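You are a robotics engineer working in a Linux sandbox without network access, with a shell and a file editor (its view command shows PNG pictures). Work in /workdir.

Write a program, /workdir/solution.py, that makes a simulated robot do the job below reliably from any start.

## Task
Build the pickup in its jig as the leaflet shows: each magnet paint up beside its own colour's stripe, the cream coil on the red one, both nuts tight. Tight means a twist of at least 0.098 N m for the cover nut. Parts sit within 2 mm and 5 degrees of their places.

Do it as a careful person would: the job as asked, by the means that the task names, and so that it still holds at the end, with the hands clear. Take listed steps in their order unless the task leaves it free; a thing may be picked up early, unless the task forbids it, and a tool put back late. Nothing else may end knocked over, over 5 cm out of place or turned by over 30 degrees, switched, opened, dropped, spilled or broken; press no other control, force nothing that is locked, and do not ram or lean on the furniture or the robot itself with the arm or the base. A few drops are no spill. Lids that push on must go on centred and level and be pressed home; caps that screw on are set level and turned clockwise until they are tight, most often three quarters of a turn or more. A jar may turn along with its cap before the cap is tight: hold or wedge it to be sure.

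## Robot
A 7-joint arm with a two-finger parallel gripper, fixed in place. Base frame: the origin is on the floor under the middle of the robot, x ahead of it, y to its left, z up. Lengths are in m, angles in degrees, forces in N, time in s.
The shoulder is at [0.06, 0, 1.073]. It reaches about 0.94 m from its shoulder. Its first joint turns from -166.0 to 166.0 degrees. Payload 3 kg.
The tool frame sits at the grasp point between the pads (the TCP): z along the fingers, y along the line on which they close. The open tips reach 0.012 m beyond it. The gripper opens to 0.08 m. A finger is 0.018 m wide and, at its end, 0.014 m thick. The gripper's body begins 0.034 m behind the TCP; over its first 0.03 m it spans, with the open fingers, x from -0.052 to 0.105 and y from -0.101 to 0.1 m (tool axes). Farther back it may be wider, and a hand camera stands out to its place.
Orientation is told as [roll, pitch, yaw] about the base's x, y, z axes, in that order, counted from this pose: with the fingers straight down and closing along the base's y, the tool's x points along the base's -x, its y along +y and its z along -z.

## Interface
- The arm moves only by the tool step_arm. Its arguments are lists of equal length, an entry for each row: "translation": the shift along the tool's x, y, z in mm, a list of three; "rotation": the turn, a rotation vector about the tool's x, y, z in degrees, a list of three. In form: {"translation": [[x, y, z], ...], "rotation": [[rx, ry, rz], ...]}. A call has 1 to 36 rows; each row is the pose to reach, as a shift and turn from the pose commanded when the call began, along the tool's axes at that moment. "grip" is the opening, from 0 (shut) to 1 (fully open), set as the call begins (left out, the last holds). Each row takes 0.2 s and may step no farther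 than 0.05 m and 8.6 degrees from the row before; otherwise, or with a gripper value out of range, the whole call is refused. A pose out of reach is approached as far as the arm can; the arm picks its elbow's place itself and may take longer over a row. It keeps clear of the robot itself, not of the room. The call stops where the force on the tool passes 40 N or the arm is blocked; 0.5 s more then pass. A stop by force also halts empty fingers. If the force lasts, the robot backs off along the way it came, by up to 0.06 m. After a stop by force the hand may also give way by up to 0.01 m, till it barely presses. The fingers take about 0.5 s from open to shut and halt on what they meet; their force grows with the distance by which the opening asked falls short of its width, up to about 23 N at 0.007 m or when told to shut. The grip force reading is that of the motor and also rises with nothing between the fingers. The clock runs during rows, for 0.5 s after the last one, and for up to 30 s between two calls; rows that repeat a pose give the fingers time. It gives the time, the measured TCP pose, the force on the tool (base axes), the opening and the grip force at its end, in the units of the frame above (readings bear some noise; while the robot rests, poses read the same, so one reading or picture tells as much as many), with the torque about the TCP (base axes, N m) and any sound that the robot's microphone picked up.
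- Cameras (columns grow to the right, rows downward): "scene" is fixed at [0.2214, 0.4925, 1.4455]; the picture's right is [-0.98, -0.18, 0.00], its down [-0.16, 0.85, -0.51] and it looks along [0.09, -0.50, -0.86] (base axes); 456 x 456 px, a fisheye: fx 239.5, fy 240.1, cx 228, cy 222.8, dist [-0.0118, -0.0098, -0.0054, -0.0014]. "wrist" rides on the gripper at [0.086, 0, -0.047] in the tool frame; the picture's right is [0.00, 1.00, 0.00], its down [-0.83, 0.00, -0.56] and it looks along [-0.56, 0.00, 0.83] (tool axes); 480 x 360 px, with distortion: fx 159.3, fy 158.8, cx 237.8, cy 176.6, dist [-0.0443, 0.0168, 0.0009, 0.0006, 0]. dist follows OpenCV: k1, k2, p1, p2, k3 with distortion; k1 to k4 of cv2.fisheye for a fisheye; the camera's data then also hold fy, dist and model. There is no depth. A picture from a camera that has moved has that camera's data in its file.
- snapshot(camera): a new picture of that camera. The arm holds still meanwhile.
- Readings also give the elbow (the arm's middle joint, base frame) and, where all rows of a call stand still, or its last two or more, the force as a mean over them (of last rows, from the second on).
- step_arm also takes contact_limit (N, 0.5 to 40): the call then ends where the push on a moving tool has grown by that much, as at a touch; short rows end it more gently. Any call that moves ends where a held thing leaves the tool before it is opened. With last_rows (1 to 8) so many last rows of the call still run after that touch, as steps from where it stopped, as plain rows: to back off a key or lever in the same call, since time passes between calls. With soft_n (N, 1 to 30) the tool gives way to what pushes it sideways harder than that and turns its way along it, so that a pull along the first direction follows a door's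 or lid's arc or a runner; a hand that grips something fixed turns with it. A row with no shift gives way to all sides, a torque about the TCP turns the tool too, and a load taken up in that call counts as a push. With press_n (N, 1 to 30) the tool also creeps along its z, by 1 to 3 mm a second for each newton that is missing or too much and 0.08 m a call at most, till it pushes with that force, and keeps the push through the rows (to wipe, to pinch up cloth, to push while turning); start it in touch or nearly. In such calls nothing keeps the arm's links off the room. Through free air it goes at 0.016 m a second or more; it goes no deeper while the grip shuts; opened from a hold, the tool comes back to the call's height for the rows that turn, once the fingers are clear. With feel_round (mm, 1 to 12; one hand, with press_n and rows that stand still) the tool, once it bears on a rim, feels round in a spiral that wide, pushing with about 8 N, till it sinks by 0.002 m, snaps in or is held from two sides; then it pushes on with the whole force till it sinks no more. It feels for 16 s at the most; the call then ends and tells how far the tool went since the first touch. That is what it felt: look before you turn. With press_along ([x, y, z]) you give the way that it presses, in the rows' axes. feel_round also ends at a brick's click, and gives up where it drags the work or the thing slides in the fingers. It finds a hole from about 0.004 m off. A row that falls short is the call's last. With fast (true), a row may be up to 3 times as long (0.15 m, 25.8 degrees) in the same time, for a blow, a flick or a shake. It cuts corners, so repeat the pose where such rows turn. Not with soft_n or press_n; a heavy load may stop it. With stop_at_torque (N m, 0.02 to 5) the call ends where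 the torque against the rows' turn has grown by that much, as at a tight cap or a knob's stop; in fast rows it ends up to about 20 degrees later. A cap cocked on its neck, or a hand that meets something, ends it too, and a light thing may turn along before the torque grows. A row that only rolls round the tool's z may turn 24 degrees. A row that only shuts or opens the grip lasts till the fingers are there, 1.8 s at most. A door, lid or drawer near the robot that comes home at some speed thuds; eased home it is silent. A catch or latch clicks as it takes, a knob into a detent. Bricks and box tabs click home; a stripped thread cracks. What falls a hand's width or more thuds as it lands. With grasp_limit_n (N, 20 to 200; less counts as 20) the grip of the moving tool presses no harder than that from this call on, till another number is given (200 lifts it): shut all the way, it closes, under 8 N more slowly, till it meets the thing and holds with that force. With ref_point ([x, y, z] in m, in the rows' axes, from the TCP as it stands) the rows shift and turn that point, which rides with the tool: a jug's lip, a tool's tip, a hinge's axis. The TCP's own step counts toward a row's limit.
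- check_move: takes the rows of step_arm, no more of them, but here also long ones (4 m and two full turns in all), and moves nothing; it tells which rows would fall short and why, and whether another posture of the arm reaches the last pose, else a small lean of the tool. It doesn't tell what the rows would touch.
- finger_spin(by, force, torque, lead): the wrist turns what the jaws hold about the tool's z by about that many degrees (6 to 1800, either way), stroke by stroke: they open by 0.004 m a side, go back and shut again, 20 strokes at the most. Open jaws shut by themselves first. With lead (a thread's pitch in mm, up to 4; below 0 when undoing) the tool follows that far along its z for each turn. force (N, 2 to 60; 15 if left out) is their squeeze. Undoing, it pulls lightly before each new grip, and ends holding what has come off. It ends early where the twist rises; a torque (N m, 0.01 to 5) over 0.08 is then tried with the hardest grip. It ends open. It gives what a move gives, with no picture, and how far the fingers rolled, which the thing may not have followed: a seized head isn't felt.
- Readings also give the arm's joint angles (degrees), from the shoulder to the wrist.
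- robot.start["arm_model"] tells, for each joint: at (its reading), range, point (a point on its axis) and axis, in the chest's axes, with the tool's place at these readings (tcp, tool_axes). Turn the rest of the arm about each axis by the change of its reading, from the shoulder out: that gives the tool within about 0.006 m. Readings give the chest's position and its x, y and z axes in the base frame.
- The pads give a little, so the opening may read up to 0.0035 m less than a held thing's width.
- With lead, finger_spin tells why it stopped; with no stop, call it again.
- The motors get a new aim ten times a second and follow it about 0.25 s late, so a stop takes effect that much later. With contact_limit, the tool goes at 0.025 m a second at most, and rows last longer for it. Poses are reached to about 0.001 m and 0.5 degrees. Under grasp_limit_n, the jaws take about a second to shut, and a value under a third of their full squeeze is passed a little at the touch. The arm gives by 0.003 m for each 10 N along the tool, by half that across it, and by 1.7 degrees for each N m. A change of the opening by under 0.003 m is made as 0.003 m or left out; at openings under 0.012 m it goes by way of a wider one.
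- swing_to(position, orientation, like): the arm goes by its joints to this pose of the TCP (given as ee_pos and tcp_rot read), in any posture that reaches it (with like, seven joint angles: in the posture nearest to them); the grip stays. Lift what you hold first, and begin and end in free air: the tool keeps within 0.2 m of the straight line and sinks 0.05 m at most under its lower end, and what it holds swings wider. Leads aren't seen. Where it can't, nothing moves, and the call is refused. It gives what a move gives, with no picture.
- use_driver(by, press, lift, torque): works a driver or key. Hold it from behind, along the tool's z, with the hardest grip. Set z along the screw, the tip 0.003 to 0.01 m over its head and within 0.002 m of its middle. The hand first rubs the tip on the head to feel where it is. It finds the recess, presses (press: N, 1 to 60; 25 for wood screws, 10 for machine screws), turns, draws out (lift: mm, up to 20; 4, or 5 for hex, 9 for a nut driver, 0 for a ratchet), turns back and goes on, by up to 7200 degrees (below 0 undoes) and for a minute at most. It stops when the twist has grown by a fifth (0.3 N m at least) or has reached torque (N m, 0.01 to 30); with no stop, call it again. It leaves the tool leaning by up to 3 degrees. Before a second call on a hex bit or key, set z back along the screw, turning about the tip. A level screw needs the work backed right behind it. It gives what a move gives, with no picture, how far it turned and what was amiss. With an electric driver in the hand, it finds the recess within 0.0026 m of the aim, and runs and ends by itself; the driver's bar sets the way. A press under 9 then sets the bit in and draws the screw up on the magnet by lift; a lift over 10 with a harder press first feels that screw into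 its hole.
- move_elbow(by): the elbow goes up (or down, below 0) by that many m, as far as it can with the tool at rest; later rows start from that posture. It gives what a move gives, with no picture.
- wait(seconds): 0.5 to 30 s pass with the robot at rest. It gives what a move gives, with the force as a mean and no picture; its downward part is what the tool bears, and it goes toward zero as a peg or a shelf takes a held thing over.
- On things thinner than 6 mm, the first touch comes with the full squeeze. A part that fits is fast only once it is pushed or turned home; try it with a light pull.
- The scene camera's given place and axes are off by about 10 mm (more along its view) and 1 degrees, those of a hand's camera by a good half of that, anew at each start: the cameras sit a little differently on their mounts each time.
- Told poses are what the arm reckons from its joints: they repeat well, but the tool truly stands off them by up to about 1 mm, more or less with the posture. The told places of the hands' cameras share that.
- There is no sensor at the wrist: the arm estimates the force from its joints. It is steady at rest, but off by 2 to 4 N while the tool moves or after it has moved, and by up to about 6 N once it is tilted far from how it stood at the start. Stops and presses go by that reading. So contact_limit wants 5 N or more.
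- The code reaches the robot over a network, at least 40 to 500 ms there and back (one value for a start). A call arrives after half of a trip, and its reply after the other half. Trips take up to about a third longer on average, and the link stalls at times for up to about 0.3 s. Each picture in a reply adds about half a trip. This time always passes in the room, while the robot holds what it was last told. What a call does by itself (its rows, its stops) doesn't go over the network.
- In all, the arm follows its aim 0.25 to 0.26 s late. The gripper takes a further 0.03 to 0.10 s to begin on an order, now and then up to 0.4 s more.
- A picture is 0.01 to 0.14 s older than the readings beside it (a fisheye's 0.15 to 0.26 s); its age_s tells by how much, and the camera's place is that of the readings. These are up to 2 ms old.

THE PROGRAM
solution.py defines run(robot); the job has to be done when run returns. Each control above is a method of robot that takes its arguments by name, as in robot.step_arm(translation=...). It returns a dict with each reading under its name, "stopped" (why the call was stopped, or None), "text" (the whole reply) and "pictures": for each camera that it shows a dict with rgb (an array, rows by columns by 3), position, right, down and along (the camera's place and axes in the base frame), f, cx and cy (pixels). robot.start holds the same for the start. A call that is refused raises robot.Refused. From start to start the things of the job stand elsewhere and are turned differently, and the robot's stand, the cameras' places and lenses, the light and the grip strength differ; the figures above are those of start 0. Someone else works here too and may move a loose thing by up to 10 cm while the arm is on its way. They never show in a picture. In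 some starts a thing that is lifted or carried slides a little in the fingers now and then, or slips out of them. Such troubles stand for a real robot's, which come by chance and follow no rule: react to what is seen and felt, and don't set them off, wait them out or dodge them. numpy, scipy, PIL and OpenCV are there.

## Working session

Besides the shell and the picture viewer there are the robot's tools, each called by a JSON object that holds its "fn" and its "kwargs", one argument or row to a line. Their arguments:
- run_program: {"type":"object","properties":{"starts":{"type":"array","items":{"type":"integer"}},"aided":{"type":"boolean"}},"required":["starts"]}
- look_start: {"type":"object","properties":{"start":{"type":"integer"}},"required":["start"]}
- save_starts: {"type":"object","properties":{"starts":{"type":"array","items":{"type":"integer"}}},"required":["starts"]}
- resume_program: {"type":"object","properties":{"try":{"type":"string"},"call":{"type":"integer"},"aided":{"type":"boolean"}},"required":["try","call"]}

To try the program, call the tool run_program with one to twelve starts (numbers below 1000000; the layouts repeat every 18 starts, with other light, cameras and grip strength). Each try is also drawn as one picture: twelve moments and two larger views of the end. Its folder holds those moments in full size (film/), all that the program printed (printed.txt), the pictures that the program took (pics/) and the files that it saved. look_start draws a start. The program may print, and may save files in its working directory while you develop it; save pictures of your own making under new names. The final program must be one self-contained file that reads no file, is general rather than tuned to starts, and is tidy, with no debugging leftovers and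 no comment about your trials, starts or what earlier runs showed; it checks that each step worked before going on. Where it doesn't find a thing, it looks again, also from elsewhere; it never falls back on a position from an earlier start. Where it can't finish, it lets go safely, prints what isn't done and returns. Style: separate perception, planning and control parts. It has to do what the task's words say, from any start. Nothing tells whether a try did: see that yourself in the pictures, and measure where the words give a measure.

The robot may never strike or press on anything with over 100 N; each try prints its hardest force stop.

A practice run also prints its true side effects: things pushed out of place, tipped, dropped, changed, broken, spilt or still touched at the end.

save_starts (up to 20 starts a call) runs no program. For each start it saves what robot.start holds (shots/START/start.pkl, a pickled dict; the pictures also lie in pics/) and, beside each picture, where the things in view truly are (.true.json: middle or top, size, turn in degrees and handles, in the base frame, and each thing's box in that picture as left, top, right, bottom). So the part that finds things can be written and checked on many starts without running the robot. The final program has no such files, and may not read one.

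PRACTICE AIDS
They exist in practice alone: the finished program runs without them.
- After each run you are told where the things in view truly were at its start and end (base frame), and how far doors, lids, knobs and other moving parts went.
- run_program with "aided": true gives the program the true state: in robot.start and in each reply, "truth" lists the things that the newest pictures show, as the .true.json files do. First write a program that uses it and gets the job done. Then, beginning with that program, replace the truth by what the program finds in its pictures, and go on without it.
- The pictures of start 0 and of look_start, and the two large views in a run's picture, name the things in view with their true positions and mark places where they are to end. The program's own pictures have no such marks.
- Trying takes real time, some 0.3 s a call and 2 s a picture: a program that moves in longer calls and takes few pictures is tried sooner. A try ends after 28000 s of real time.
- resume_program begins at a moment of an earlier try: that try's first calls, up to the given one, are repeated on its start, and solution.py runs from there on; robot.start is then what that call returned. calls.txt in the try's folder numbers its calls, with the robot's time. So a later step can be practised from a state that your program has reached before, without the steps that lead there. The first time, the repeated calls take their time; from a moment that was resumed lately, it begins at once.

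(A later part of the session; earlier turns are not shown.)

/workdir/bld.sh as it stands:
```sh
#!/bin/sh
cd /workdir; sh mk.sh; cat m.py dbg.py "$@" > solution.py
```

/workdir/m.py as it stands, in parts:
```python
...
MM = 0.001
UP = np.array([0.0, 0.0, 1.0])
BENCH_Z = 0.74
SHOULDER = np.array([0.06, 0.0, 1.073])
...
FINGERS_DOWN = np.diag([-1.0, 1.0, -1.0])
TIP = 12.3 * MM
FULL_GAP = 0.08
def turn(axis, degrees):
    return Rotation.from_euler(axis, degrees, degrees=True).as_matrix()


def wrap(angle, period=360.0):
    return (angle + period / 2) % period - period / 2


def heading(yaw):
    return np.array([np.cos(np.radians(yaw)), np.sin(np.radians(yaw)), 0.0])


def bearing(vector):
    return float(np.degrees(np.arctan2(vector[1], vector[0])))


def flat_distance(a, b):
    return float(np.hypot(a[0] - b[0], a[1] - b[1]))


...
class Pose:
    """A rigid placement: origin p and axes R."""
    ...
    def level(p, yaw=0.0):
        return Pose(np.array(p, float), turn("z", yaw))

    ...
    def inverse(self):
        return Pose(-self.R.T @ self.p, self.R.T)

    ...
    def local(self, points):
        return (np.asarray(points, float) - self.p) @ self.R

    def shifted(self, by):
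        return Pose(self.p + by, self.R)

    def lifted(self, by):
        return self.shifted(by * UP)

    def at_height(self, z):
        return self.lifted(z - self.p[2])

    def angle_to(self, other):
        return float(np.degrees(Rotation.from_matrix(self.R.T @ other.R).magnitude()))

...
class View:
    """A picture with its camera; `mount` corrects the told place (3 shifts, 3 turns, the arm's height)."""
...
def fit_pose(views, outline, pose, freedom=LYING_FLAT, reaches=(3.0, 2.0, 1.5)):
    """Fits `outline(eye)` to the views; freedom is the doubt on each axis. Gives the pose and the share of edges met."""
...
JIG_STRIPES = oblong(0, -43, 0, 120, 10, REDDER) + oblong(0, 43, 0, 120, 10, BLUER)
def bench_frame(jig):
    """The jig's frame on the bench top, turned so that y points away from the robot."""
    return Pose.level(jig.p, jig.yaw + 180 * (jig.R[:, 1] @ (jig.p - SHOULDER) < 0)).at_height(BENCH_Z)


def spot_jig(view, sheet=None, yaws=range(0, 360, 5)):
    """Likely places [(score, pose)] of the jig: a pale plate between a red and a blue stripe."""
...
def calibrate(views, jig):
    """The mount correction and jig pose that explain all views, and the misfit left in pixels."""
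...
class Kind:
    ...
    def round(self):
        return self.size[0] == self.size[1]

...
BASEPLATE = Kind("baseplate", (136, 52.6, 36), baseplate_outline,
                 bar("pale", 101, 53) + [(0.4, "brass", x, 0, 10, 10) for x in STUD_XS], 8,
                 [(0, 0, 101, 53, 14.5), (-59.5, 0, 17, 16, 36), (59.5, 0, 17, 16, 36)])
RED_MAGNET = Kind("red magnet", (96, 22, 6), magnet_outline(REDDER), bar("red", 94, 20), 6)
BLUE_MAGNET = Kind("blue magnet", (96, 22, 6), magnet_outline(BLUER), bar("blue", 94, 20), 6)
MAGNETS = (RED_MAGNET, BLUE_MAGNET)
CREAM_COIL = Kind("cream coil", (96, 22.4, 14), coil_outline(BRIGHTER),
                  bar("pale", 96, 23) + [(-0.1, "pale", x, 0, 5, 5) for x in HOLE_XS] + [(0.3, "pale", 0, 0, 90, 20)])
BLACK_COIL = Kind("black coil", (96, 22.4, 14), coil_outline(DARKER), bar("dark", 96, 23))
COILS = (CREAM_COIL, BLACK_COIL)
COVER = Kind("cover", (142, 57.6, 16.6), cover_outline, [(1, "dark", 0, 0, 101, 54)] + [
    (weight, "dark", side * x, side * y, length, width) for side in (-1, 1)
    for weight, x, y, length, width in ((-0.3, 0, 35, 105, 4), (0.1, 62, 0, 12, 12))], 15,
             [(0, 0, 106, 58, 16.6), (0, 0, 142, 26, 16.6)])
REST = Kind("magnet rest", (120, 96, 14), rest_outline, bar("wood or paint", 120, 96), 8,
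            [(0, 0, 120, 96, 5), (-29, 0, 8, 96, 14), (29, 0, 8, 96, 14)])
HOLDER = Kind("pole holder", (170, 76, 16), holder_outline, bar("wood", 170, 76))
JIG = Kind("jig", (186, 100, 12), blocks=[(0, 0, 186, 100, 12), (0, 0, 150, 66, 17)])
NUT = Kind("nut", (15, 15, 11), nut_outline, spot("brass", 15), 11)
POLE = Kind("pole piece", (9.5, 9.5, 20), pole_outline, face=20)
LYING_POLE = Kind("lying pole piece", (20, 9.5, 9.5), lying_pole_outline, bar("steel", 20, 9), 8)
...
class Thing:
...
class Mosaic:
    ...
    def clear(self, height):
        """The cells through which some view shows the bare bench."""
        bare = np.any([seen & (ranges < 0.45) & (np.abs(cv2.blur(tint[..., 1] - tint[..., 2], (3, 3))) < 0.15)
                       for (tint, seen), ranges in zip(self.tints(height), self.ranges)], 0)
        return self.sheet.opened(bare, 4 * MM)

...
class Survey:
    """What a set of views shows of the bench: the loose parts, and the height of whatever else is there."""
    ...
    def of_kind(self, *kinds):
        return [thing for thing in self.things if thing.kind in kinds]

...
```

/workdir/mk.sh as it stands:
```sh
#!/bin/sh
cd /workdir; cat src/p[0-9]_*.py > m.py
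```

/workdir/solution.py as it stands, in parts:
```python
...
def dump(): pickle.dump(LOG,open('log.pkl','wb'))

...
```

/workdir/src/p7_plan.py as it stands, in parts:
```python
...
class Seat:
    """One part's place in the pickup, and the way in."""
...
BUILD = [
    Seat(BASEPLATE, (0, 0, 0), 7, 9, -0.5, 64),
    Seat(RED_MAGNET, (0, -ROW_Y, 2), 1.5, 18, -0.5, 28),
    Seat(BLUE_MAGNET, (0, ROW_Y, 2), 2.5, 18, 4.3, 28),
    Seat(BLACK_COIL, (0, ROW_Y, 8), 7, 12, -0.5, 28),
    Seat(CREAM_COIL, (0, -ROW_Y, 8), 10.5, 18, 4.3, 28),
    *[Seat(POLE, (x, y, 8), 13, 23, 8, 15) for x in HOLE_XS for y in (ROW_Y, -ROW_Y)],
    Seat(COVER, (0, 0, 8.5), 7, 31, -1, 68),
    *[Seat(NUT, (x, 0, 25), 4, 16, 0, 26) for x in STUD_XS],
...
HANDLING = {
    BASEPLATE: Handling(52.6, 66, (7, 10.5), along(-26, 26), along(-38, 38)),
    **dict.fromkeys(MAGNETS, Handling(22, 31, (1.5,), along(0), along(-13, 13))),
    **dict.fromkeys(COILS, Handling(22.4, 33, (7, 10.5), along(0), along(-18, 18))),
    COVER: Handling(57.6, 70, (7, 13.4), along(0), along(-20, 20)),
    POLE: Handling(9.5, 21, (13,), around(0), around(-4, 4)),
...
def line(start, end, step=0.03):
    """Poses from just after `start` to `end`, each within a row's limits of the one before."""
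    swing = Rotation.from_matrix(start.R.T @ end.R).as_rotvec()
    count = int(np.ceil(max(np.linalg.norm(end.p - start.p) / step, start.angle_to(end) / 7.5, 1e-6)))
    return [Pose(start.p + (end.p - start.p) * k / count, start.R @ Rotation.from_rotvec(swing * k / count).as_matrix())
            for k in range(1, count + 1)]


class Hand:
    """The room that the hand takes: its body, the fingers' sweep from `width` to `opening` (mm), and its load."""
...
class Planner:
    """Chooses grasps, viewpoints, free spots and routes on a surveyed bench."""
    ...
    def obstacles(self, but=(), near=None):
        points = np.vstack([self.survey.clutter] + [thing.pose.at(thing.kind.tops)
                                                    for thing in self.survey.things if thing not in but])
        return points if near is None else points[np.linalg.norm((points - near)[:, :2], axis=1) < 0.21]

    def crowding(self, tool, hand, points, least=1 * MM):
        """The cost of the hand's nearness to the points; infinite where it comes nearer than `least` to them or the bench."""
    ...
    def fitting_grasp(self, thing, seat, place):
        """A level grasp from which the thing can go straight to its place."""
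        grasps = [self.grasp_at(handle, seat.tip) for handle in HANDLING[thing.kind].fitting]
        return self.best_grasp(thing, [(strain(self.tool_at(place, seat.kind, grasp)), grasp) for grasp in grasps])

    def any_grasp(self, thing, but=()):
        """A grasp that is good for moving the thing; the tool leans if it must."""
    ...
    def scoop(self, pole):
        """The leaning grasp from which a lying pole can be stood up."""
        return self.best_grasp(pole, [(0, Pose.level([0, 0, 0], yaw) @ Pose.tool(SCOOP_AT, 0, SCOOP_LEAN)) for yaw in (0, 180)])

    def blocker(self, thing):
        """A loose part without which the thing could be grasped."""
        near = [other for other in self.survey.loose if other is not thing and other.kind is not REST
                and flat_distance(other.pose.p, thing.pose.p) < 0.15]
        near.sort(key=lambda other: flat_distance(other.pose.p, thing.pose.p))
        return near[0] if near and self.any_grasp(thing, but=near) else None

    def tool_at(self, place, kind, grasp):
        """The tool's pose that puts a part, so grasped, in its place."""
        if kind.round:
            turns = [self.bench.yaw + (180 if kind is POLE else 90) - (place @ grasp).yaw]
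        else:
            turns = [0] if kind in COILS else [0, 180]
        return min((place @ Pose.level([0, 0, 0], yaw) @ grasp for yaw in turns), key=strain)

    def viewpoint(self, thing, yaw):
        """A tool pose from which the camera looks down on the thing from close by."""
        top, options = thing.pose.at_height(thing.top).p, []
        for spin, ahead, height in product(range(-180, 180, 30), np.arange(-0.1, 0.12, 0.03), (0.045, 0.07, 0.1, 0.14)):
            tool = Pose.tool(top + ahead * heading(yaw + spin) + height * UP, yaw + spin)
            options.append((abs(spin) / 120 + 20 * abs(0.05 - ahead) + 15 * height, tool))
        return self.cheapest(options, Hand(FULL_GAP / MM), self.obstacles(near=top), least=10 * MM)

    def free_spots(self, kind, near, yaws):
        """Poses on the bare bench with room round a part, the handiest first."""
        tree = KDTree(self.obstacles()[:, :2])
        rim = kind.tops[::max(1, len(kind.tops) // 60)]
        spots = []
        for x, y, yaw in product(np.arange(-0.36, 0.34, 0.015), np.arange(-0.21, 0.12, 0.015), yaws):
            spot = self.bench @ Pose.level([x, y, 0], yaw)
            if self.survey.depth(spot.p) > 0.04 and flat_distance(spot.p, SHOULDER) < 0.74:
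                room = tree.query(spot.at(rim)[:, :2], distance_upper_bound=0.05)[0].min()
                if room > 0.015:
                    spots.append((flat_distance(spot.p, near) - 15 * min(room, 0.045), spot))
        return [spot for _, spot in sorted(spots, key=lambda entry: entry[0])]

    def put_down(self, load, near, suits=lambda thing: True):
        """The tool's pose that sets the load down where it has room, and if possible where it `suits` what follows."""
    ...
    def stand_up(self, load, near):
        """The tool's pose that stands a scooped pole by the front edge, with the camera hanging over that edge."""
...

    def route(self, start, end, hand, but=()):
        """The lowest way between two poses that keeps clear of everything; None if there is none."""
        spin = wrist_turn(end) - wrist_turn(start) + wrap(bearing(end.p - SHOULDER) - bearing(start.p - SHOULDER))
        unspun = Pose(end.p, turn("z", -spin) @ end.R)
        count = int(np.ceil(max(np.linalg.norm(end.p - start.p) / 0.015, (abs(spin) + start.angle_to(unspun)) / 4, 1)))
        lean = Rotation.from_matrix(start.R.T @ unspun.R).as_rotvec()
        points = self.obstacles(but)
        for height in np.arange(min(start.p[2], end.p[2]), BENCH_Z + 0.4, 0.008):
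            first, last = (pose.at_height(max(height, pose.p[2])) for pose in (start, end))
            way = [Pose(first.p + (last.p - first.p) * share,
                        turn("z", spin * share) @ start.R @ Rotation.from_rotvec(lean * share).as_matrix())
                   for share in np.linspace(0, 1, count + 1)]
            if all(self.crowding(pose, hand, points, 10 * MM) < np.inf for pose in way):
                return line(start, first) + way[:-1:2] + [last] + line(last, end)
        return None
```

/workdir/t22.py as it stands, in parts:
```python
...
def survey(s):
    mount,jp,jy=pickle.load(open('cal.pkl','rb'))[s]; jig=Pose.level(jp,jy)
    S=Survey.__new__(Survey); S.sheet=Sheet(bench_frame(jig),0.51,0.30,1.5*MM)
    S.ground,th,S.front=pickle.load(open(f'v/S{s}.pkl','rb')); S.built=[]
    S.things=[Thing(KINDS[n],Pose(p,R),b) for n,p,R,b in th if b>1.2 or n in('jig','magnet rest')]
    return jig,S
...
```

```bash
cd /workdir; python3 - <<'E'
p='/workdir/src/p7_plan.py'; s=open(p).read()
s=s.replace("Seat(COVER, (0, 0, 8.5), 7, 31, -1, 68)","Seat(COVER, (0, 0, 8.5), 7, 22, -1, 68)")
s=s.replace('''    def free_spots(self''','''    def above(self, tool, hand, least):
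        """The tool lifted by `least`, or by as much more as the hand needs to be clear."""
        points = self.obstacles(near=tool.p)
        poses = [tool.lifted(by) for by in np.arange(least, 0.3, 0.004)]
        return next((pose for pose in poses if self.crowding(pose, hand, points, 5 * MM) < np.inf), poses[-1])

    def free_spots(self''')
s=s.replace('''    def route(self, start, end, hand, but=()):''','''    def slide(self, rest):
        """Where the rest can be slid to bring its magnets nearer."""
        riders = [thing for thing in self.survey.of_kind(*MAGNETS) if thing.pose.p[2] > BENCH_Z]
        tree = KDTree(self.obstacles([rest, *riders])[:, :2])
        for distance, veer in product((0.065, 0.05, 0.035), (0, -20, 20, -40, 40)):
            shift = distance * heading(bearing(SHOULDER - rest.pose.p) + veer)
            if all(tree.query((rest.pose.at(REST.tops) + share * shift)[:, :2])[0].min() > 5 * MM for share in (0.5, 1)):
                return rest.pose.shifted(shift)
        return None

    def route(self, start, end, hand):''').replace("points = self.obstacles(but)\n        for height","points = self.obstacles()\n        for height")
open(p,'w').write(s)
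E
cat > src/p8_arm.py <<'E'
# ======================================================================================
# Control: the arm
# ======================================================================================

class Setback(Exception):
    """A step didn't go as planned; the message tells what was seen or felt."""


class Arm:
    """Moves the tool through poses given in the frame that the hand camera's readings define."""

    def __init__(self, robot):
        self.robot = robot
        self.reply = robot.start
        self.mount = np.zeros(7)
        self.aim = self.reading()
        self.offset = View(robot.start["pictures"]["wrist"]).tool.p - self.aim.p

    def reading(self):
        return Pose(np.array(self.reply["ee_pos"], float), turn("xyz", self.reply["tcp_rot"]) @ FINGERS_DOWN)

    @property
    def pose(self):
        """Where the tool is told to be."""
        return self.aim.shifted(self.offset)

    @property
    def gap(self):
        """The fingers' opening in mm."""
        return self.reply["finger_gap"] / MM

    def snapshot(self, camera="wrist"):
        picture = self.robot.snapshot(camera=camera)["pictures"][camera]
        return View(picture, self.mount, self.gap * MM) if camera == "wrist" else View(picture)

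    def look(self):
        """A picture from rest in free air; it also tells how far the tool stands off its aim."""
        view = self.snapshot()
        error = view.tool.p - self.pose.p
        self.offset = self.offset + error * max(0.5, 1 - 0.6 * MM / (np.linalg.norm(error) + 1e-9))
        return view

    def follow(self, poses, **options):
        """Runs one row for each pose; False if the arm stopped on the way or fell short."""
        for first in range(0, len(poses), 36):
            aims = [pose.shifted(-self.offset) for pose in poses[first:first + 36]]
            rows = [self.aim.inverse() @ aim for aim in aims]
            self.reply = self.robot.step_arm(
                translation=[(row.p / MM).tolist() for row in rows],
                rotation=[Rotation.from_matrix(row.R).as_rotvec(degrees=True).tolist() for row in rows], **options)
            reached = self.reading()
            if self.reply["stopped"] or np.linalg.norm(reached.p - aims[-1].p) > 8 * MM or reached.angle_to(aims[-1]) > 3:
                self.aim = reached
                return False
            self.aim = aims[-1]
        return True

    def go(self, poses, **options):
        if not self.follow(poses + poses[-1:], **options):
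            raise Setback(self.reply["stopped"] or "the arm fell short of its aim")

    def move(self, target, step=0.03, **options):
        self.go(line(self.pose, target, step), **options)

    def set_gap(self, gap):
        self.follow([self.pose] * 3, grip=min(1.0, gap * MM / FULL_GAP))

    def settle(self, target):
        """Comes to rest at the target, trying again if it ends beside it; gives the last view."""
        for _ in range(3):
            self.move(target)
            view = self.look()
            if flat_distance(view.tool.p, target.p) < 0.35 * MM:
                break
            self.follow([target.lifted(4 * MM)])
        return view

    def lower(self, target, limit=8):
        """Goes slowly down to the target or to a touch, and gives the view from where it ends."""
        self.follow(line(self.pose, target, 3 * MM) + [target], contact_limit=limit)
        return self.snapshot()

    def screw(self, torque):
        """Turns the nut between the fingers down its stud; True once it bears the torque."""
        for _ in range(5):
            self.reply = self.robot.finger_spin(by=720, force=15, torque=torque, lead=0.7)
            self.aim = self.reading()
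            if "rose to the torque" in self.reply["text"]:
                return True
            if self.reply["stopped"] or "hold nothing" in self.reply["text"]:
                break
        return False

    def swing(self, pose, joints):
        """Goes by the joints to a pose, in the posture nearest to `joints`; False where there is no such way."""
        angles = Rotation.from_matrix(pose.R @ FINGERS_DOWN).as_euler("xyz", degrees=True)
        try:
            self.reply = self.robot.swing_to(position=pose.p.tolist(), orientation=angles.tolist(),
                                             like=[float(angle) for angle in joints])
        except self.robot.Refused:
            return False
        self.aim = self.reading()
        return not self.reply["stopped"]

    def pose_at(self, joints):
        model = self.robot.start["arm_model"]
        pose = Pose(np.array(model["tcp"], float), np.array(model["tool_axes"], float).T)
        for at, point, axis, angle in reversed(list(zip(model["at"], model["point"], model["axis"], joints))):
            spin = Rotation.from_rotvec(np.array(axis) / np.linalg.norm(axis) * (angle - at), degrees=True).as_matrix()
            pose = Pose(np.array(point) - spin @ point, spin) @ pose
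        return pose.lifted(SHOULDER[2])

    def reach_out(self, target):
        """Takes the working posture, elbow up, at a pose high over the bench; if need be by way of standing tall."""
        way = bearing(target.p - SHOULDER)
        posture = np.array([way, 0, 0, 125, 0, 60, 0])
        if self.swing(target, posture):
            return
        folded = np.array(self.reply["joint angles"], float)
        postures = [folded, np.r_[folded[:3], 50, folded[4:]], np.array([way, -10, 0, 50, 0, 90, 0]), posture]
        for (before, after), share in product(zip(postures, postures[1:]), (1 / 3, 2 / 3, 1)):
            joints = before + (after - before) * share
            self.swing(self.pose_at(joints), joints)
        if not self.swing(target, posture):
            raise Setback("the arm finds no way over the bench")


E
cat > src/p9_job.py <<'E'
# ======================================================================================
# Control: the job
# ======================================================================================

HIGH_Z = BENCH_Z + 0.31
NUT_TORQUE = 0.15

# Tool poses round the jig that show the camera's mount: ahead and aside (m), height (m), turn and lean.
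CALIBRATION_LOOKS = [(0, 0, 0.14, 0, 0), (0.05, 0, 0.085, 0, 22), (0.03, 0, 0.06, 0, 0), (-0.005, 0, 0.085, 0, -22),
                     (0.05, 0, 0.065, -90, 0), (0.02, 0, 0.1, -45, 0), (0.02, 0, 0.1, 45, 0), (0.05, 0, 0.065, 90, 0),
                     (0, 0.12, 0.145, 0, 0), (0, -0.1, 0.145, 0, 0)]
# Tool places in the bench's frame from which all of the bench is seen.
SURVEY_LOOKS = ([(x, y, 0.157) for x, way in ((-0.34, 1), (-0.14, -1), (0.06, 1), (0.25, -1))
                 for y in (-0.15, -0.01, 0.12)[::way]]
                + [(0.25, -0.15, 0.3), (0.44, -0.1, 0.3), (0.42, 0.2, 0.3), (0.25, 0.15, 0.3), (0.05, 0.04, 0.3)])
OPEN_HAND = Hand(FULL_GAP / MM)


class Job:
    """Works through the leaflet's steps, and takes up again after each setback."""

    def __init__(self, robot):
        self.arm = Arm(robot)
        self.todo = list(BUILD)
        self.built = []
        self.load = None           # the part in the fingers, in the tool's frame
        self.rest_home = None      # where the magnet rest stood, while it is slid away from there
        self.jig = self.survey = self.planner = None

    # ---- getting to know the bench

    def find_jig(self):
        arm, tried = self.arm, []
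        guesses = spot_jig(arm.snapshot()) + spot_jig(arm.snapshot("scene"))
        for _ in range(8):
            guesses = [(score, pose) for score, pose in guesses if 0.3 < flat_distance(pose.p, SHOULDER) < 0.85
                       and all(flat_distance(pose.p, place) > 0.1 for place in tried)]
            tried.append(max(guesses, key=lambda guess: guess[0])[1].p if guesses
                         else SHOULDER + 0.6 * heading(45 * len(tried)))
            way = bearing(tried[-1] - SHOULDER)
            arm.reach_out(Pose.tool(tried[-1] - 0.1 * heading(way), way).at_height(HIGH_Z))
            arm.set_gap(FULL_GAP / MM)
            view = arm.look()
            seen = spot_jig(view)
            score, jig = seen[0]
            jig, met = fit_pose([view], lambda eye: JIG_STRIPES, jig, (10, 10, 0, 0, 0, 5), (5, 3, 2))
            if met > 0.5 and score + met > 1.05:
                return jig
            guesses += seen
        raise Setback("the jig isn't to be seen")

    def measure_jig(self):
        arm, jig = self.arm, self.find_jig()
        ahead, views = bench_frame(jig).yaw + 90, []
        arm.move(Pose.tool(jig.p, ahead).at_height(HIGH_Z))
        for forward, aside, height, spin, lean in CALIBRATION_LOOKS:
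            place = jig.p + forward * heading(ahead + spin) + aside * heading(ahead + 90) + height * UP
            arm.move(Pose.tool(place, ahead + spin, lean))
            views.append(arm.look())
        mount, jig, misfit = calibrate(views, jig)
        if misfit > 0.6:
            raise Setback("the pictures of the jig don't agree")
        arm.mount, self.jig = mount, jig

    def look_over_bench(self):
        arm, bench, views = self.arm, bench_frame(self.jig), []
        if self.planner:
            self.travel(Pose.tool(bench.at([0, -0.05, 0.157]), bench.yaw + 90))
        for place in map(bench.at, SURVEY_LOOKS):
            beyond = max(0.0, flat_distance(place, SHOULDER) - 0.78)
            arm.move(Pose.tool(place - beyond * heading(bearing(place - SHOULDER)), bench.yaw + 90))
            views.append(arm.look())
        for spin in (0, 60, -60):
            arm.move(Pose.tool(self.jig.p + 0.04 * heading(bench.yaw + 90 + spin) + 0.12 * UP, bench.yaw + 90 + spin))
            views.append(arm.look())
        self.survey = Survey(views, self.jig, self.built, [seat.kind for seat in self.todo])
        self.planner = Planner(self.survey)

    def inspect(self, thing, earlier=()):
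        """Takes a picture and updates the thing's pose from it; a thing that isn't there is forgotten."""
        views = [*earlier, self.arm.look()]
        pose, shown = recognise(thing, views)
        if shown < 0.3:
            self.survey.things.remove(thing)
            raise Missing(f"the {thing.kind.name} isn't where it was seen")
        thing.pose = pose
        return views

    def visit(self, thing):
        """Looks at a thing from close above it."""
        yaw = self.planner.bench.yaw + 90
        if thing.kind in HANDLING and (grasp := self.planner.any_grasp(thing)):
            yaw = (thing.pose @ grasp).yaw
        self.travel(self.planner.viewpoint(thing, yaw))
        return self.inspect(thing)

    # ---- taking and setting down

    def travel(self, target):
        route = target and self.planner.route(self.arm.pose, target, Hand(self.arm.gap, load=self.load))
        if not route:
            raise Setback("there is no free way for the hand")
        self.arm.go(route)

    def take(self, thing, grasp, views):
        """Shuts the fingers on a thing and leaves it standing."""
        arm, handling = self.arm, HANDLING[thing.kind]
        over = max(thing.top - (thing.pose @ grasp).p[2] + TIP, 0) + 14 * MM
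        self.travel(self.planner.above(thing.pose @ grasp, OPEN_HAND, over))
        self.inspect(thing, views)
        tool = thing.pose @ grasp
        arm.follow([tool.at_height(arm.pose.p[2])] * 3, grip=handling.opening * MM / FULL_GAP)
        if arm.lower(tool).tool.p[2] > tool.p[2] + 2 * MM:
            raise Setback(f"the fingers met something over the {thing.kind.name}")
        arm.set_gap(0)
        if not -3.5 < arm.gap - handling.width < 2:
            raise Setback(f"the fingers shut to {arm.gap:.0f} mm on the {thing.kind.name}")
        self.load = Thing(thing.kind, centred(arm.snapshot().tool.inverse() @ thing.pose, thing.kind))
        self.survey.things.remove(thing)

    def pick(self, thing, grasp, views):
        self.take(thing, grasp, views)
        self.arm.move(self.arm.pose.lifted(12 * MM), step=4 * MM)

    def let_go(self, opening, thing):
        """Opens the fingers round the thing and draws the hand up from it."""
        self.arm.set_gap(opening)
        self.load = None
        self.survey.things.append(thing)
        self.withdraw()
        return thing

    def withdraw(self):
        self.arm.move(self.planner.above(self.arm.pose, OPEN_HAND, 30 * MM), step=0.01)
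        self.arm.set_gap(FULL_GAP / MM)

    def set_down(self, tool, kind=None):
        """Sets the load on the bare bench, where it is then of the given kind."""
        load = self.load
        self.travel(tool and tool.lifted(12 * MM))
        self.arm.look()
        ended = self.arm.lower(tool.lifted(-0.5 * MM), 6).tool
        if ended.p[2] > tool.p[2] + 7 * MM:
            raise Setback("something is in the way on the bench")
        middle = (ended @ load.pose).at(load.kind.size[2] * MM / 2 * UP)
        thing = Thing(kind or load.kind, Pose.level(middle, (ended @ load.pose).yaw).at_height(BENCH_Z), 3.0)
        return self.let_go(HANDLING[load.kind].opening, thing)

    def move_aside(self, thing, views=None):
        """Takes a part to a free spot, if possible one from which it can go on in one move."""
        views = views or self.visit(thing)
        grasp = self.planner.any_grasp(thing)
        if not grasp:
            return self.make_room(thing)
        self.pick(thing, grasp, views)
        self.set_down(self.planner.put_down(self.load, thing.pose.p, self.next_grasp))

    def make_room(self, thing):
        rests = [rest for rest in self.survey.of_kind(REST) if flat_distance(rest.pose.p, thing.pose.p) < 0.06]
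        if blocker := self.planner.blocker(thing):
            self.move_aside(blocker)
        elif rests and thing.kind in MAGNETS:
            self.rest_home = self.rest_home or rests[0].pose
            self.slide(rests[0], self.planner.slide(rests[0]))
        else:
            raise Setback(f"the hand can't get at the {thing.kind.name}")

    def slide(self, rest, target):
        """Slides the magnet rest along the bench by one of its rails."""
        views = self.visit(rest)
        grasp = self.planner.any_grasp(rest)
        if not grasp or not target:
            raise Setback("the magnet rest can't be slid")
        self.take(rest, grasp, views)
        shift = target.p - rest.pose.p
        self.arm.move(self.arm.pose.shifted(shift), step=4 * MM, contact_limit=15)
        for thing in [rest, *self.survey.of_kind(*MAGNETS)]:
            if thing is rest or flat_distance(thing.pose.p, target.p - shift) < 0.06:
                thing.pose = thing.pose.shifted(shift)
        self.let_go(HANDLING[REST].opening, rest)

    # ---- building

    def place_of(self, seat):
        """The seat's pose, reckoned from the part that takes it."""
        if seat.kind is BASEPLATE:
            return self.jig
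        place = self.built[0].pose @ Pose.level(np.array(seat.at) * MM)
        if seat.kind is POLE:
            coil = min((thing for thing in self.built if thing.kind in COILS), key=lambda c: flat_distance(c.pose.p, place.p))
            return coil.pose @ Pose.level([seat.at[0] * MM, 0, 0])
        return place

    def seat_for(self, thing):
        return next(seat for seat in self.todo if seat.kind is (POLE if thing.kind is LYING_POLE else thing.kind))

    def next_grasp(self, thing):
        """The grasp that brings a part on its way: into its seat or, for a lying pole, onto its foot."""
        if thing.kind is LYING_POLE:
            return self.planner.scoop(thing)
        seat = self.seat_for(thing)
        return self.planner.fitting_grasp(thing, seat, self.jig @ Pose.level(np.array(seat.at) * MM))

    def clear_jig(self):
        while strays := [thing for thing in self.survey.loose
                         if (np.abs(self.jig.local(thing.pose.p))[:2] < np.array(JIG.size[:2]) * MM / 2).all()]:
            self.move_aside(max(strays, key=lambda thing: (bool(self.planner.any_grasp(thing)), thing.belief)))

    def choose(self, kind):
        """The loose part of a kind that is surest and easiest to take."""
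        things = [thing for thing in self.survey.loose if thing.kind is kind or (kind, thing.kind) == (POLE, LYING_POLE)]
        if not things:
            raise Setback(f"no {kind.name} is to be seen")
        things.sort(key=lambda thing: (thing.kind is LYING_POLE, -thing.belief))
        return next((thing for thing in things if self.next_grasp(thing)), things[0])

    def fetch(self, seat):
        """Ends with a part for the seat in the fingers, held so that it can go in."""
        for _ in range(6):
            thing = self.choose(seat.kind)
            views = self.visit(thing)
            grasp = self.next_grasp(thing)
            if not grasp:
                self.move_aside(thing, views)
                continue
            self.pick(thing, grasp, views)
            if thing.kind is seat.kind:
                return
            self.set_down(self.planner.stand_up(self.load, thing.pose.p), POLE)
        raise Setback(f"the {seat.kind.name} can't be taken as its seat needs")

    def insert(self, seat):
        arm, place = self.arm, self.place_of(seat)
        tool = self.planner.tool_at(place, seat.kind, self.load.pose.inverse())
        self.travel(tool.lifted(seat.hover * MM))
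        arm.settle(tool.lifted(seat.hover * MM))
        ended = arm.lower(tool.lifted(seat.release * MM), 12 if seat.kind is POLE else 8).tool
        short = (ended.p[2] - tool.p[2]) / MM - max(seat.release, 0)
        if short > (5 if seat.kind.small else 2):
            raise Setback(f"the {seat.kind.name} stops {short:.0f} mm short of its seat")
        if seat.kind is NUT and not arm.screw(NUT_TORQUE):
            raise Setback("the nut doesn't tighten")
        return self.let_go(seat.opening, Thing(seat.kind, place))

    def check(self, thing, place):
        views = [self.arm.look()]
        pose, shown = recognise(thing, views)
        if not thing.kind.round:
            self.travel(self.planner.viewpoint(thing, self.arm.pose.yaw))
            views.append(self.arm.look())
            pose, shown = recognise(thing, views)
            thing.pose = Pose.level(pose.p, place.yaw + wrap(pose.yaw - place.yaw, 180))

    def do_step(self):
        seat = self.todo[0]
        self.clear_jig()
        self.fetch(seat)
        thing = self.insert(seat)
        self.check(thing, self.place_of(seat))
        self.built.append(thing)
        self.todo.pop(0)

    def recover(self):
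        """Frees the hand after a setback, and forgets what may have changed."""
        arm = self.arm
        arm.follow([arm.pose])
        if self.load and arm.gap > HANDLING[self.load.kind].width - 3.5:
            arm.move(arm.pose.lifted(0.02), step=5 * MM)
            self.set_down(self.planner.put_down(self.load, arm.pose.p))
        else:
            self.load = None
            arm.set_gap(max(arm.gap + 6, 20))
            self.withdraw()
        self.survey = None

    def run(self):
        self.measure_jig()
        for _ in range(60):
            try:
                if not self.survey:
                    self.look_over_bench()
                if self.rest_home and not any(seat.kind in MAGNETS for seat in self.todo):
                    self.slide(self.survey.of_kind(REST)[0], self.rest_home)
                    self.rest_home = None
                if not self.todo:
                    break
                self.do_step()
            except Missing as setback:
                print("Setback:", setback)
                kinds = [POLE if thing.kind is LYING_POLE else thing.kind for thing in self.survey.loose]
                if any(kinds.count(seat.kind) < [s.kind for s in self.todo].count(seat.kind) for seat in self.todo):
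                    self.survey = None
            except Setback as setback:
                print("Setback:", setback)
                self.recover()
        self.arm.move(self.arm.pose.at_height(HIGH_Z))


class Missing(Setback):
    pass


def centred(pose, kind):
    """A part's pose in the tool's frame, once the pads have squared it between them."""
    middle = pose.at(kind.size[2] * MM / 2 * UP)
    if kind is REST:
        return pose
    axes = pose.R
    if not kind.round:
        axes = Rotation.align_vectors([[0, np.sign(axes[1, 1]), 0]], [axes[:, 1]])[0].as_matrix() @ axes
    return Pose(middle * (1, 0, 1) - axes @ (kind.size[2] * MM / 2 * UP), axes)


def run(robot):
    Job(robot).run()
E
cat > dbg.py <<'E'

# ---------------- development only
import pickle, time, traceback, functools
LOG=[]; EVENTS=[]; STACK=[]
NAME={BASEPLATE:'baseplate',RED_MAGNET:'red magnet',BLUE_MAGNET:'blue magnet',CREAM_COIL:'cream coil',BLACK_COIL:'black coil',COVER:'pickup cover',REST:'magnet rest',HOLDER:'pole holder',NUT:'cover nut',POLE:'pole piece',LYING_POLE:'pole piece'}
class Tap:
    def __init__(s,robot): s.r=robot; s.start=robot.start; s.Refused=robot.Refused; s.last=robot.start; s.n=0
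    def __getattr__(s,name):
        f=getattr(s.r,name)
        def g(**kw):
            r=f(**kw)
            if name!='check_move': s.n+=1
            if name=='snapshot':
                p=dict(r['pictures'][kw['camera']]); j=JOB[0]
                ok,p['rgb']=cv2.imencode('.png',p['rgb'])
                p.update(tag='/'.join(STACK),truth=r.get('truth'),gap=s.last['finger_gap'],call=s.n,time=s.last['time_s'],aim=(j.arm.pose.p,j.arm.pose.R),load=j.load and (j.load.kind.name,j.load.pose.p,j.load.pose.R),step=len(j.built),joints=s.last['joint angles']); LOG.append(p)
                if j.load and p['truth']: inhand(j,View(r['pictures']['wrist'],j.arm.mount),p['truth'])
            elif 'ee_pos' in r:
                s.last=r
                extra=[l for l in r['text'].split('\n') if any(w in l.lower() for w in('sound','heard','micro','roll','short','reach'))]
                if r['stopped'] or extra: say('  !',name,s.n,r['stopped'],'F',r['ft_force'],'gap',r['finger_gap'],extra)
            return r
        return g
JOB=[None]
def say(*a): print(f'[{TAP[0].n}|{len(LOG)-1}]'+' '*len(STACK),*a)
TAP=[None]
def middle(pose,kind): return pose.at([0,0,kind.size[2]*MM/2])
def nearest(kind,p,truth):
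    c=[t for t in truth or [] if t['name']==NAME[kind]]
    return min(c,key=lambda t:np.linalg.norm(np.array(t['centre'])-p)) if c else None
def inhand(j,view,truth):
    w=view.tool@j.load.pose; t=nearest(j.load.kind,middle(w,j.load.kind),truth)
    if t: say('  held',j.load.kind.name,(view.tool.R.T@(t['centre']-middle(w,j.load.kind))*1000).round(1),'tilt',t['tilt'],'vs',round(w.tilt),'' if j.load.kind.small else 'yaw %.0f'%wrap(t['yaw']-w.yaw))
def traced(cls,name):
    f=getattr(cls,name)
    @functools.wraps(f)
    def g(*a,**k):
        d=[x.kind.name+(str((JOB[0].jig.local(x.pose.p)*1000).round())+'b%.2f'%x.belief if isinstance(x,Thing) else str(x.at)) for x in a if isinstance(x,(Thing,Seat))]
        if name not in('settle','lower','inspect','take','withdraw','look'): say(name,*d)
        STACK.append(name)
        try: r=f(*a,**k)
        finally: STACK.pop()
        if name in('lower','settle'): say(name,'off',((r.tool.p-a[1].p)*1000).round(2))
        if name=='take': say('  gap',a[0].arm.gap,'grasp',(a[2].p*1000).round(1),'tilt',round(a[2].tilt))
        if name=='look_over_bench':
            j=a[0]; say([(t.kind.name[:5],*map(int,(j.jig.local(t.pose.p)*1000).round()),round(t.belief,2)) for t in j.survey.loose])
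            EVENTS.append(('survey',len(LOG),j.survey.ground.astype(np.float32),j.survey.front,[(t.kind.name,t.pose.p,t.pose.R,t.belief) for t in j.survey.things]))
        if name=='measure_jig': j=a[0]; say('jig',j.jig.p,j.jig.yaw,j.arm.mount); EVENTS.append(('jig',j.arm.mount,j.jig.p,j.jig.yaw))
        return r
    setattr(cls,name,g)
for n in 'measure_jig look_over_bench inspect visit take pick set_down move_aside make_room slide fetch insert check recover withdraw'.split(): traced(Job,n)
for n in 'settle lower screw'.split(): traced(Arm,n)
_recognise=recognise
def recognise(thing,views):
    pose,shown=_recognise(thing,views)
    t=nearest(thing.kind,middle(pose,thing.kind),LOG[-1]['truth'])
    say('  seen',thing.kind.name,len(views),'shown %.2f'%shown,'moved',((pose.p-thing.pose.p)[:2]*1000).round(1),'%.1f'%wrap(pose.yaw-thing.pose.yaw),*(('| true',((t['centre']-middle(pose,thing.kind))*1000).round(1),'' if thing.kind.round else round(wrap(t['yaw']-pose.yaw),1),'tilt',t['tilt']) if t else ()))
    EVENTS.append(('seen',len(LOG),len(views),thing.kind.name,thing.pose.p,thing.pose.R,pose.p,pose.R,shown,'/'.join(STACK),t))
    return pose,shown
def run(robot):
    np.set_printoptions(suppress=True, precision=4, linewidth=200)
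    TAP[0]=Tap(robot); JOB[0]=Job(TAP[0])
    try: JOB[0].run()
    except Exception: traceback.print_exc(file=__import__('sys').stdout)
    finally:
        pickle.dump((LOG,EVENTS),open('log.pkl','wb'))
        print('END todo',len(JOB[0].todo),'calls',TAP[0].n,'pics',len(LOG),'t',TAP[0].last['time_s'])
E
sed -i 's/for _ in range(60):/for _ in range(26):/' src/p9_job.py
sh bld.sh; python3 -c "import solution"
```

```text
(no output)
```

{"fn": "run_program", "kwargs": {
  "starts": [8],
  "aided": true
}}

```text
start 8: the program ran to its end; ended at 1336 s after 901 calls; force stops 0; side effects: none; picture: runs/019_start8/film.png
truly, at the start (base frame, m): baseplate middle [0.436, 0.238, 0.758], turned 173.0 degrees; red magnet middle [0.461, 0.519, 0.757], turned -26.0 degrees; cream coil middle [0.584, 0.106, 0.747], turned -14.0 degrees; blue magnet middle [0.485, 0.568, 0.757], turned -26.0 degrees; black coil middle [0.666, 0.122, 0.747], turned 129.0 degrees; pole piece middle [0.628, 0.468, 0.75], turned -101.0 degrees; pole piece middle [0.648, 0.503, 0.75], turned -163.0 degrees; pole piece middle [0.588, 0.422, 0.75], turned 7.0 degrees; pole piece middle [0.528, 0.165, 0.75], turned -19.0 degrees; pole piece middle [0.407, 0.467, 0.75], turned 87.0 degrees; pole piece middle [0.373, 0.487, 0.75], turned -3.0 degrees; pole piece middle [0.376, 0.311, 0.75], turned -17.0 degrees; pole piece middle [0.671, 0.467, 0.75], turned -121.0 degrees; pole piece middle [0.56, 0.246, 0.75], turned 39.0 degrees; pole piece middle [0.705, 0.401, 0.75], turned -74.0 degrees; pickup cover middle [0.728, 0.189, 0.748], turned -40.0 degrees
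truly, at the end (base frame, m): cream coil middle [0.554, 0.322, 0.767], turned -45.0 degrees; black coil middle [0.573, 0.34, 0.767], turned -45.0 degrees; pole piece middle [0.572, 0.34, 0.77], turned -12.0 degrees; pole piece middle [0.58, 0.296, 0.77], turned -78.0 degrees; pole piece middle [0.529, 0.348, 0.77], turned 81.0 degrees; pole piece middle [0.585, 0.327, 0.77], turned 56.0 degrees; pole piece middle [0.56, 0.353, 0.77], turned 166.0 degrees; pole piece middle [0.542, 0.335, 0.77], turned 85.0 degrees; pole piece middle [0.567, 0.309, 0.77], turned 42.0 degrees; pole piece middle [0.598, 0.315, 0.77], turned -34.0 degrees; pole piece middle [0.547, 0.366, 0.77], turned 124.0 degrees; pole piece middle [0.554, 0.322, 0.77], turned -11.0 degrees; pickup cover middle [0.563, 0.331, 0.769], turned 135.0 degrees; cover nut middle [0.69, 0.326, 0.745], turned -17.0 degrees; cover nut middle [0.447, 0.299, 0.745], turned 147.0 degrees; pickup leaflet middle [0.7, 0.624, 0.873], turned -46.0 degrees
over_bench
[659|263] [('magne', 0, 0, -12, 1.0), ('nut', 93, 85, -12, 2.04), ('nut', -60, -105, -12, 1.88)]
[659|263] move_aside magnet rest[ -0.   0. -12.]b1.00
[659|263]  visit magnet rest[ -0.   0. -12.]b1.00
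[661|264]      seen magnet rest 1 shown 0.53 moved [-1.2 -0.2] 1.9
[661|264]  make_room magnet rest[ -1.  -1. -12.]b1.00
Setback: the hand can't get at the magnet rest
[661|264] recover
[665|264] look_over_bench
[706|284] [('magne', 0, 0, -12, 1.0), ('nut', 92, 85, -12, 2.08), ('nut', -60, -105, -12, 1.81)]
[706|284] move_aside magnet rest[ -0.   0. -12.]b1.00
[706|284]  visit magnet rest[ -0.   0. -12.]b1.00
[708|285]      seen magnet rest 1 shown 0.35 moved [-0.8  0.7] 0.6
[708|285]  make_room magnet rest[ -1.   0. -12.]b1.00
Setback: the hand can't get at the magnet rest
[708|285] recover
[712|285] look_over_bench
[753|305] [('magne', 0, 0, -12, 1.0), ('nut', 92, 85, -12, 2.1), ('nut', -60, -105, -12, 1.99)]
[753|305] move_aside magnet rest[ -0.   0. -12.]b1.00
[753|305]  visit magnet rest[ -0.   0. -12.]b1.00
[755|306]      seen magnet rest 1 shown 0.53 moved [-1.4 -0. ] 2.0
[755|306]  make_room magnet rest[ -1.  -1. -12.]b1.00
Setback: the hand can't get at the magnet rest
[755|306] recover
[759|306] look_over_bench
[800|326] [('magne', 0, 0, -12, 1.0), ('nut', 92, 85, -12, 2.07), ('nut', -60, -105, -12, 1.9)]
[800|326] move_aside magnet rest[ -0.   0. -12.]b1.00
[800|326]  visit magnet rest[ -0.   0. -12.]b1.00
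[802|327]      seen magnet rest 1 shown 0.48 moved [-1.1 -0.3] 2.0
[802|327]  make_room magnet rest[ -1.  -1. -12.]b1.00
Setback: the hand can't get at the magnet rest
[802|327] recover
[806|327] look_over_bench
[847|347] [('magne', 0, 0, -12, 1.0), ('nut', 92, 85, -12, 2.08), ('nut', -60, -105, -12, 1.87)]
[847|347] move_aside magnet rest[ -0.   0. -12.]b1.00
[847|347]  visit magnet rest[ -0.   0. -12.]b1.00
[849|348]      seen magnet rest 1 shown 0.46 moved [-1.  -0.3] 2.0
[849|348]  make_room magnet rest[ -1.  -1. -12.]b1.00
Setback: the hand can't get at the magnet rest
[849|348] recover
[853|348] look_over_bench
[894|368] [('magne', 0, 0, -12, 1.0), ('nut', 92, 85, -12, 2.09), ('nut', -60, -105, -12, 1.89)]
[894|368] move_aside magnet rest[ -0.   0. -12.]b1.00
[894|368]  visit magnet rest[ -0.   0. -12.]b1.00
[896|369]      seen magnet rest 1 shown 0.52 moved [-0.5 -0.9] 1.9
[896|369]  make_room magnet rest[  0.  -1. -12.]b1.00
Setback: the hand can't get at the magnet rest
[896|369] recover
END todo 2 calls 901 pics 370 t 1336.4
```

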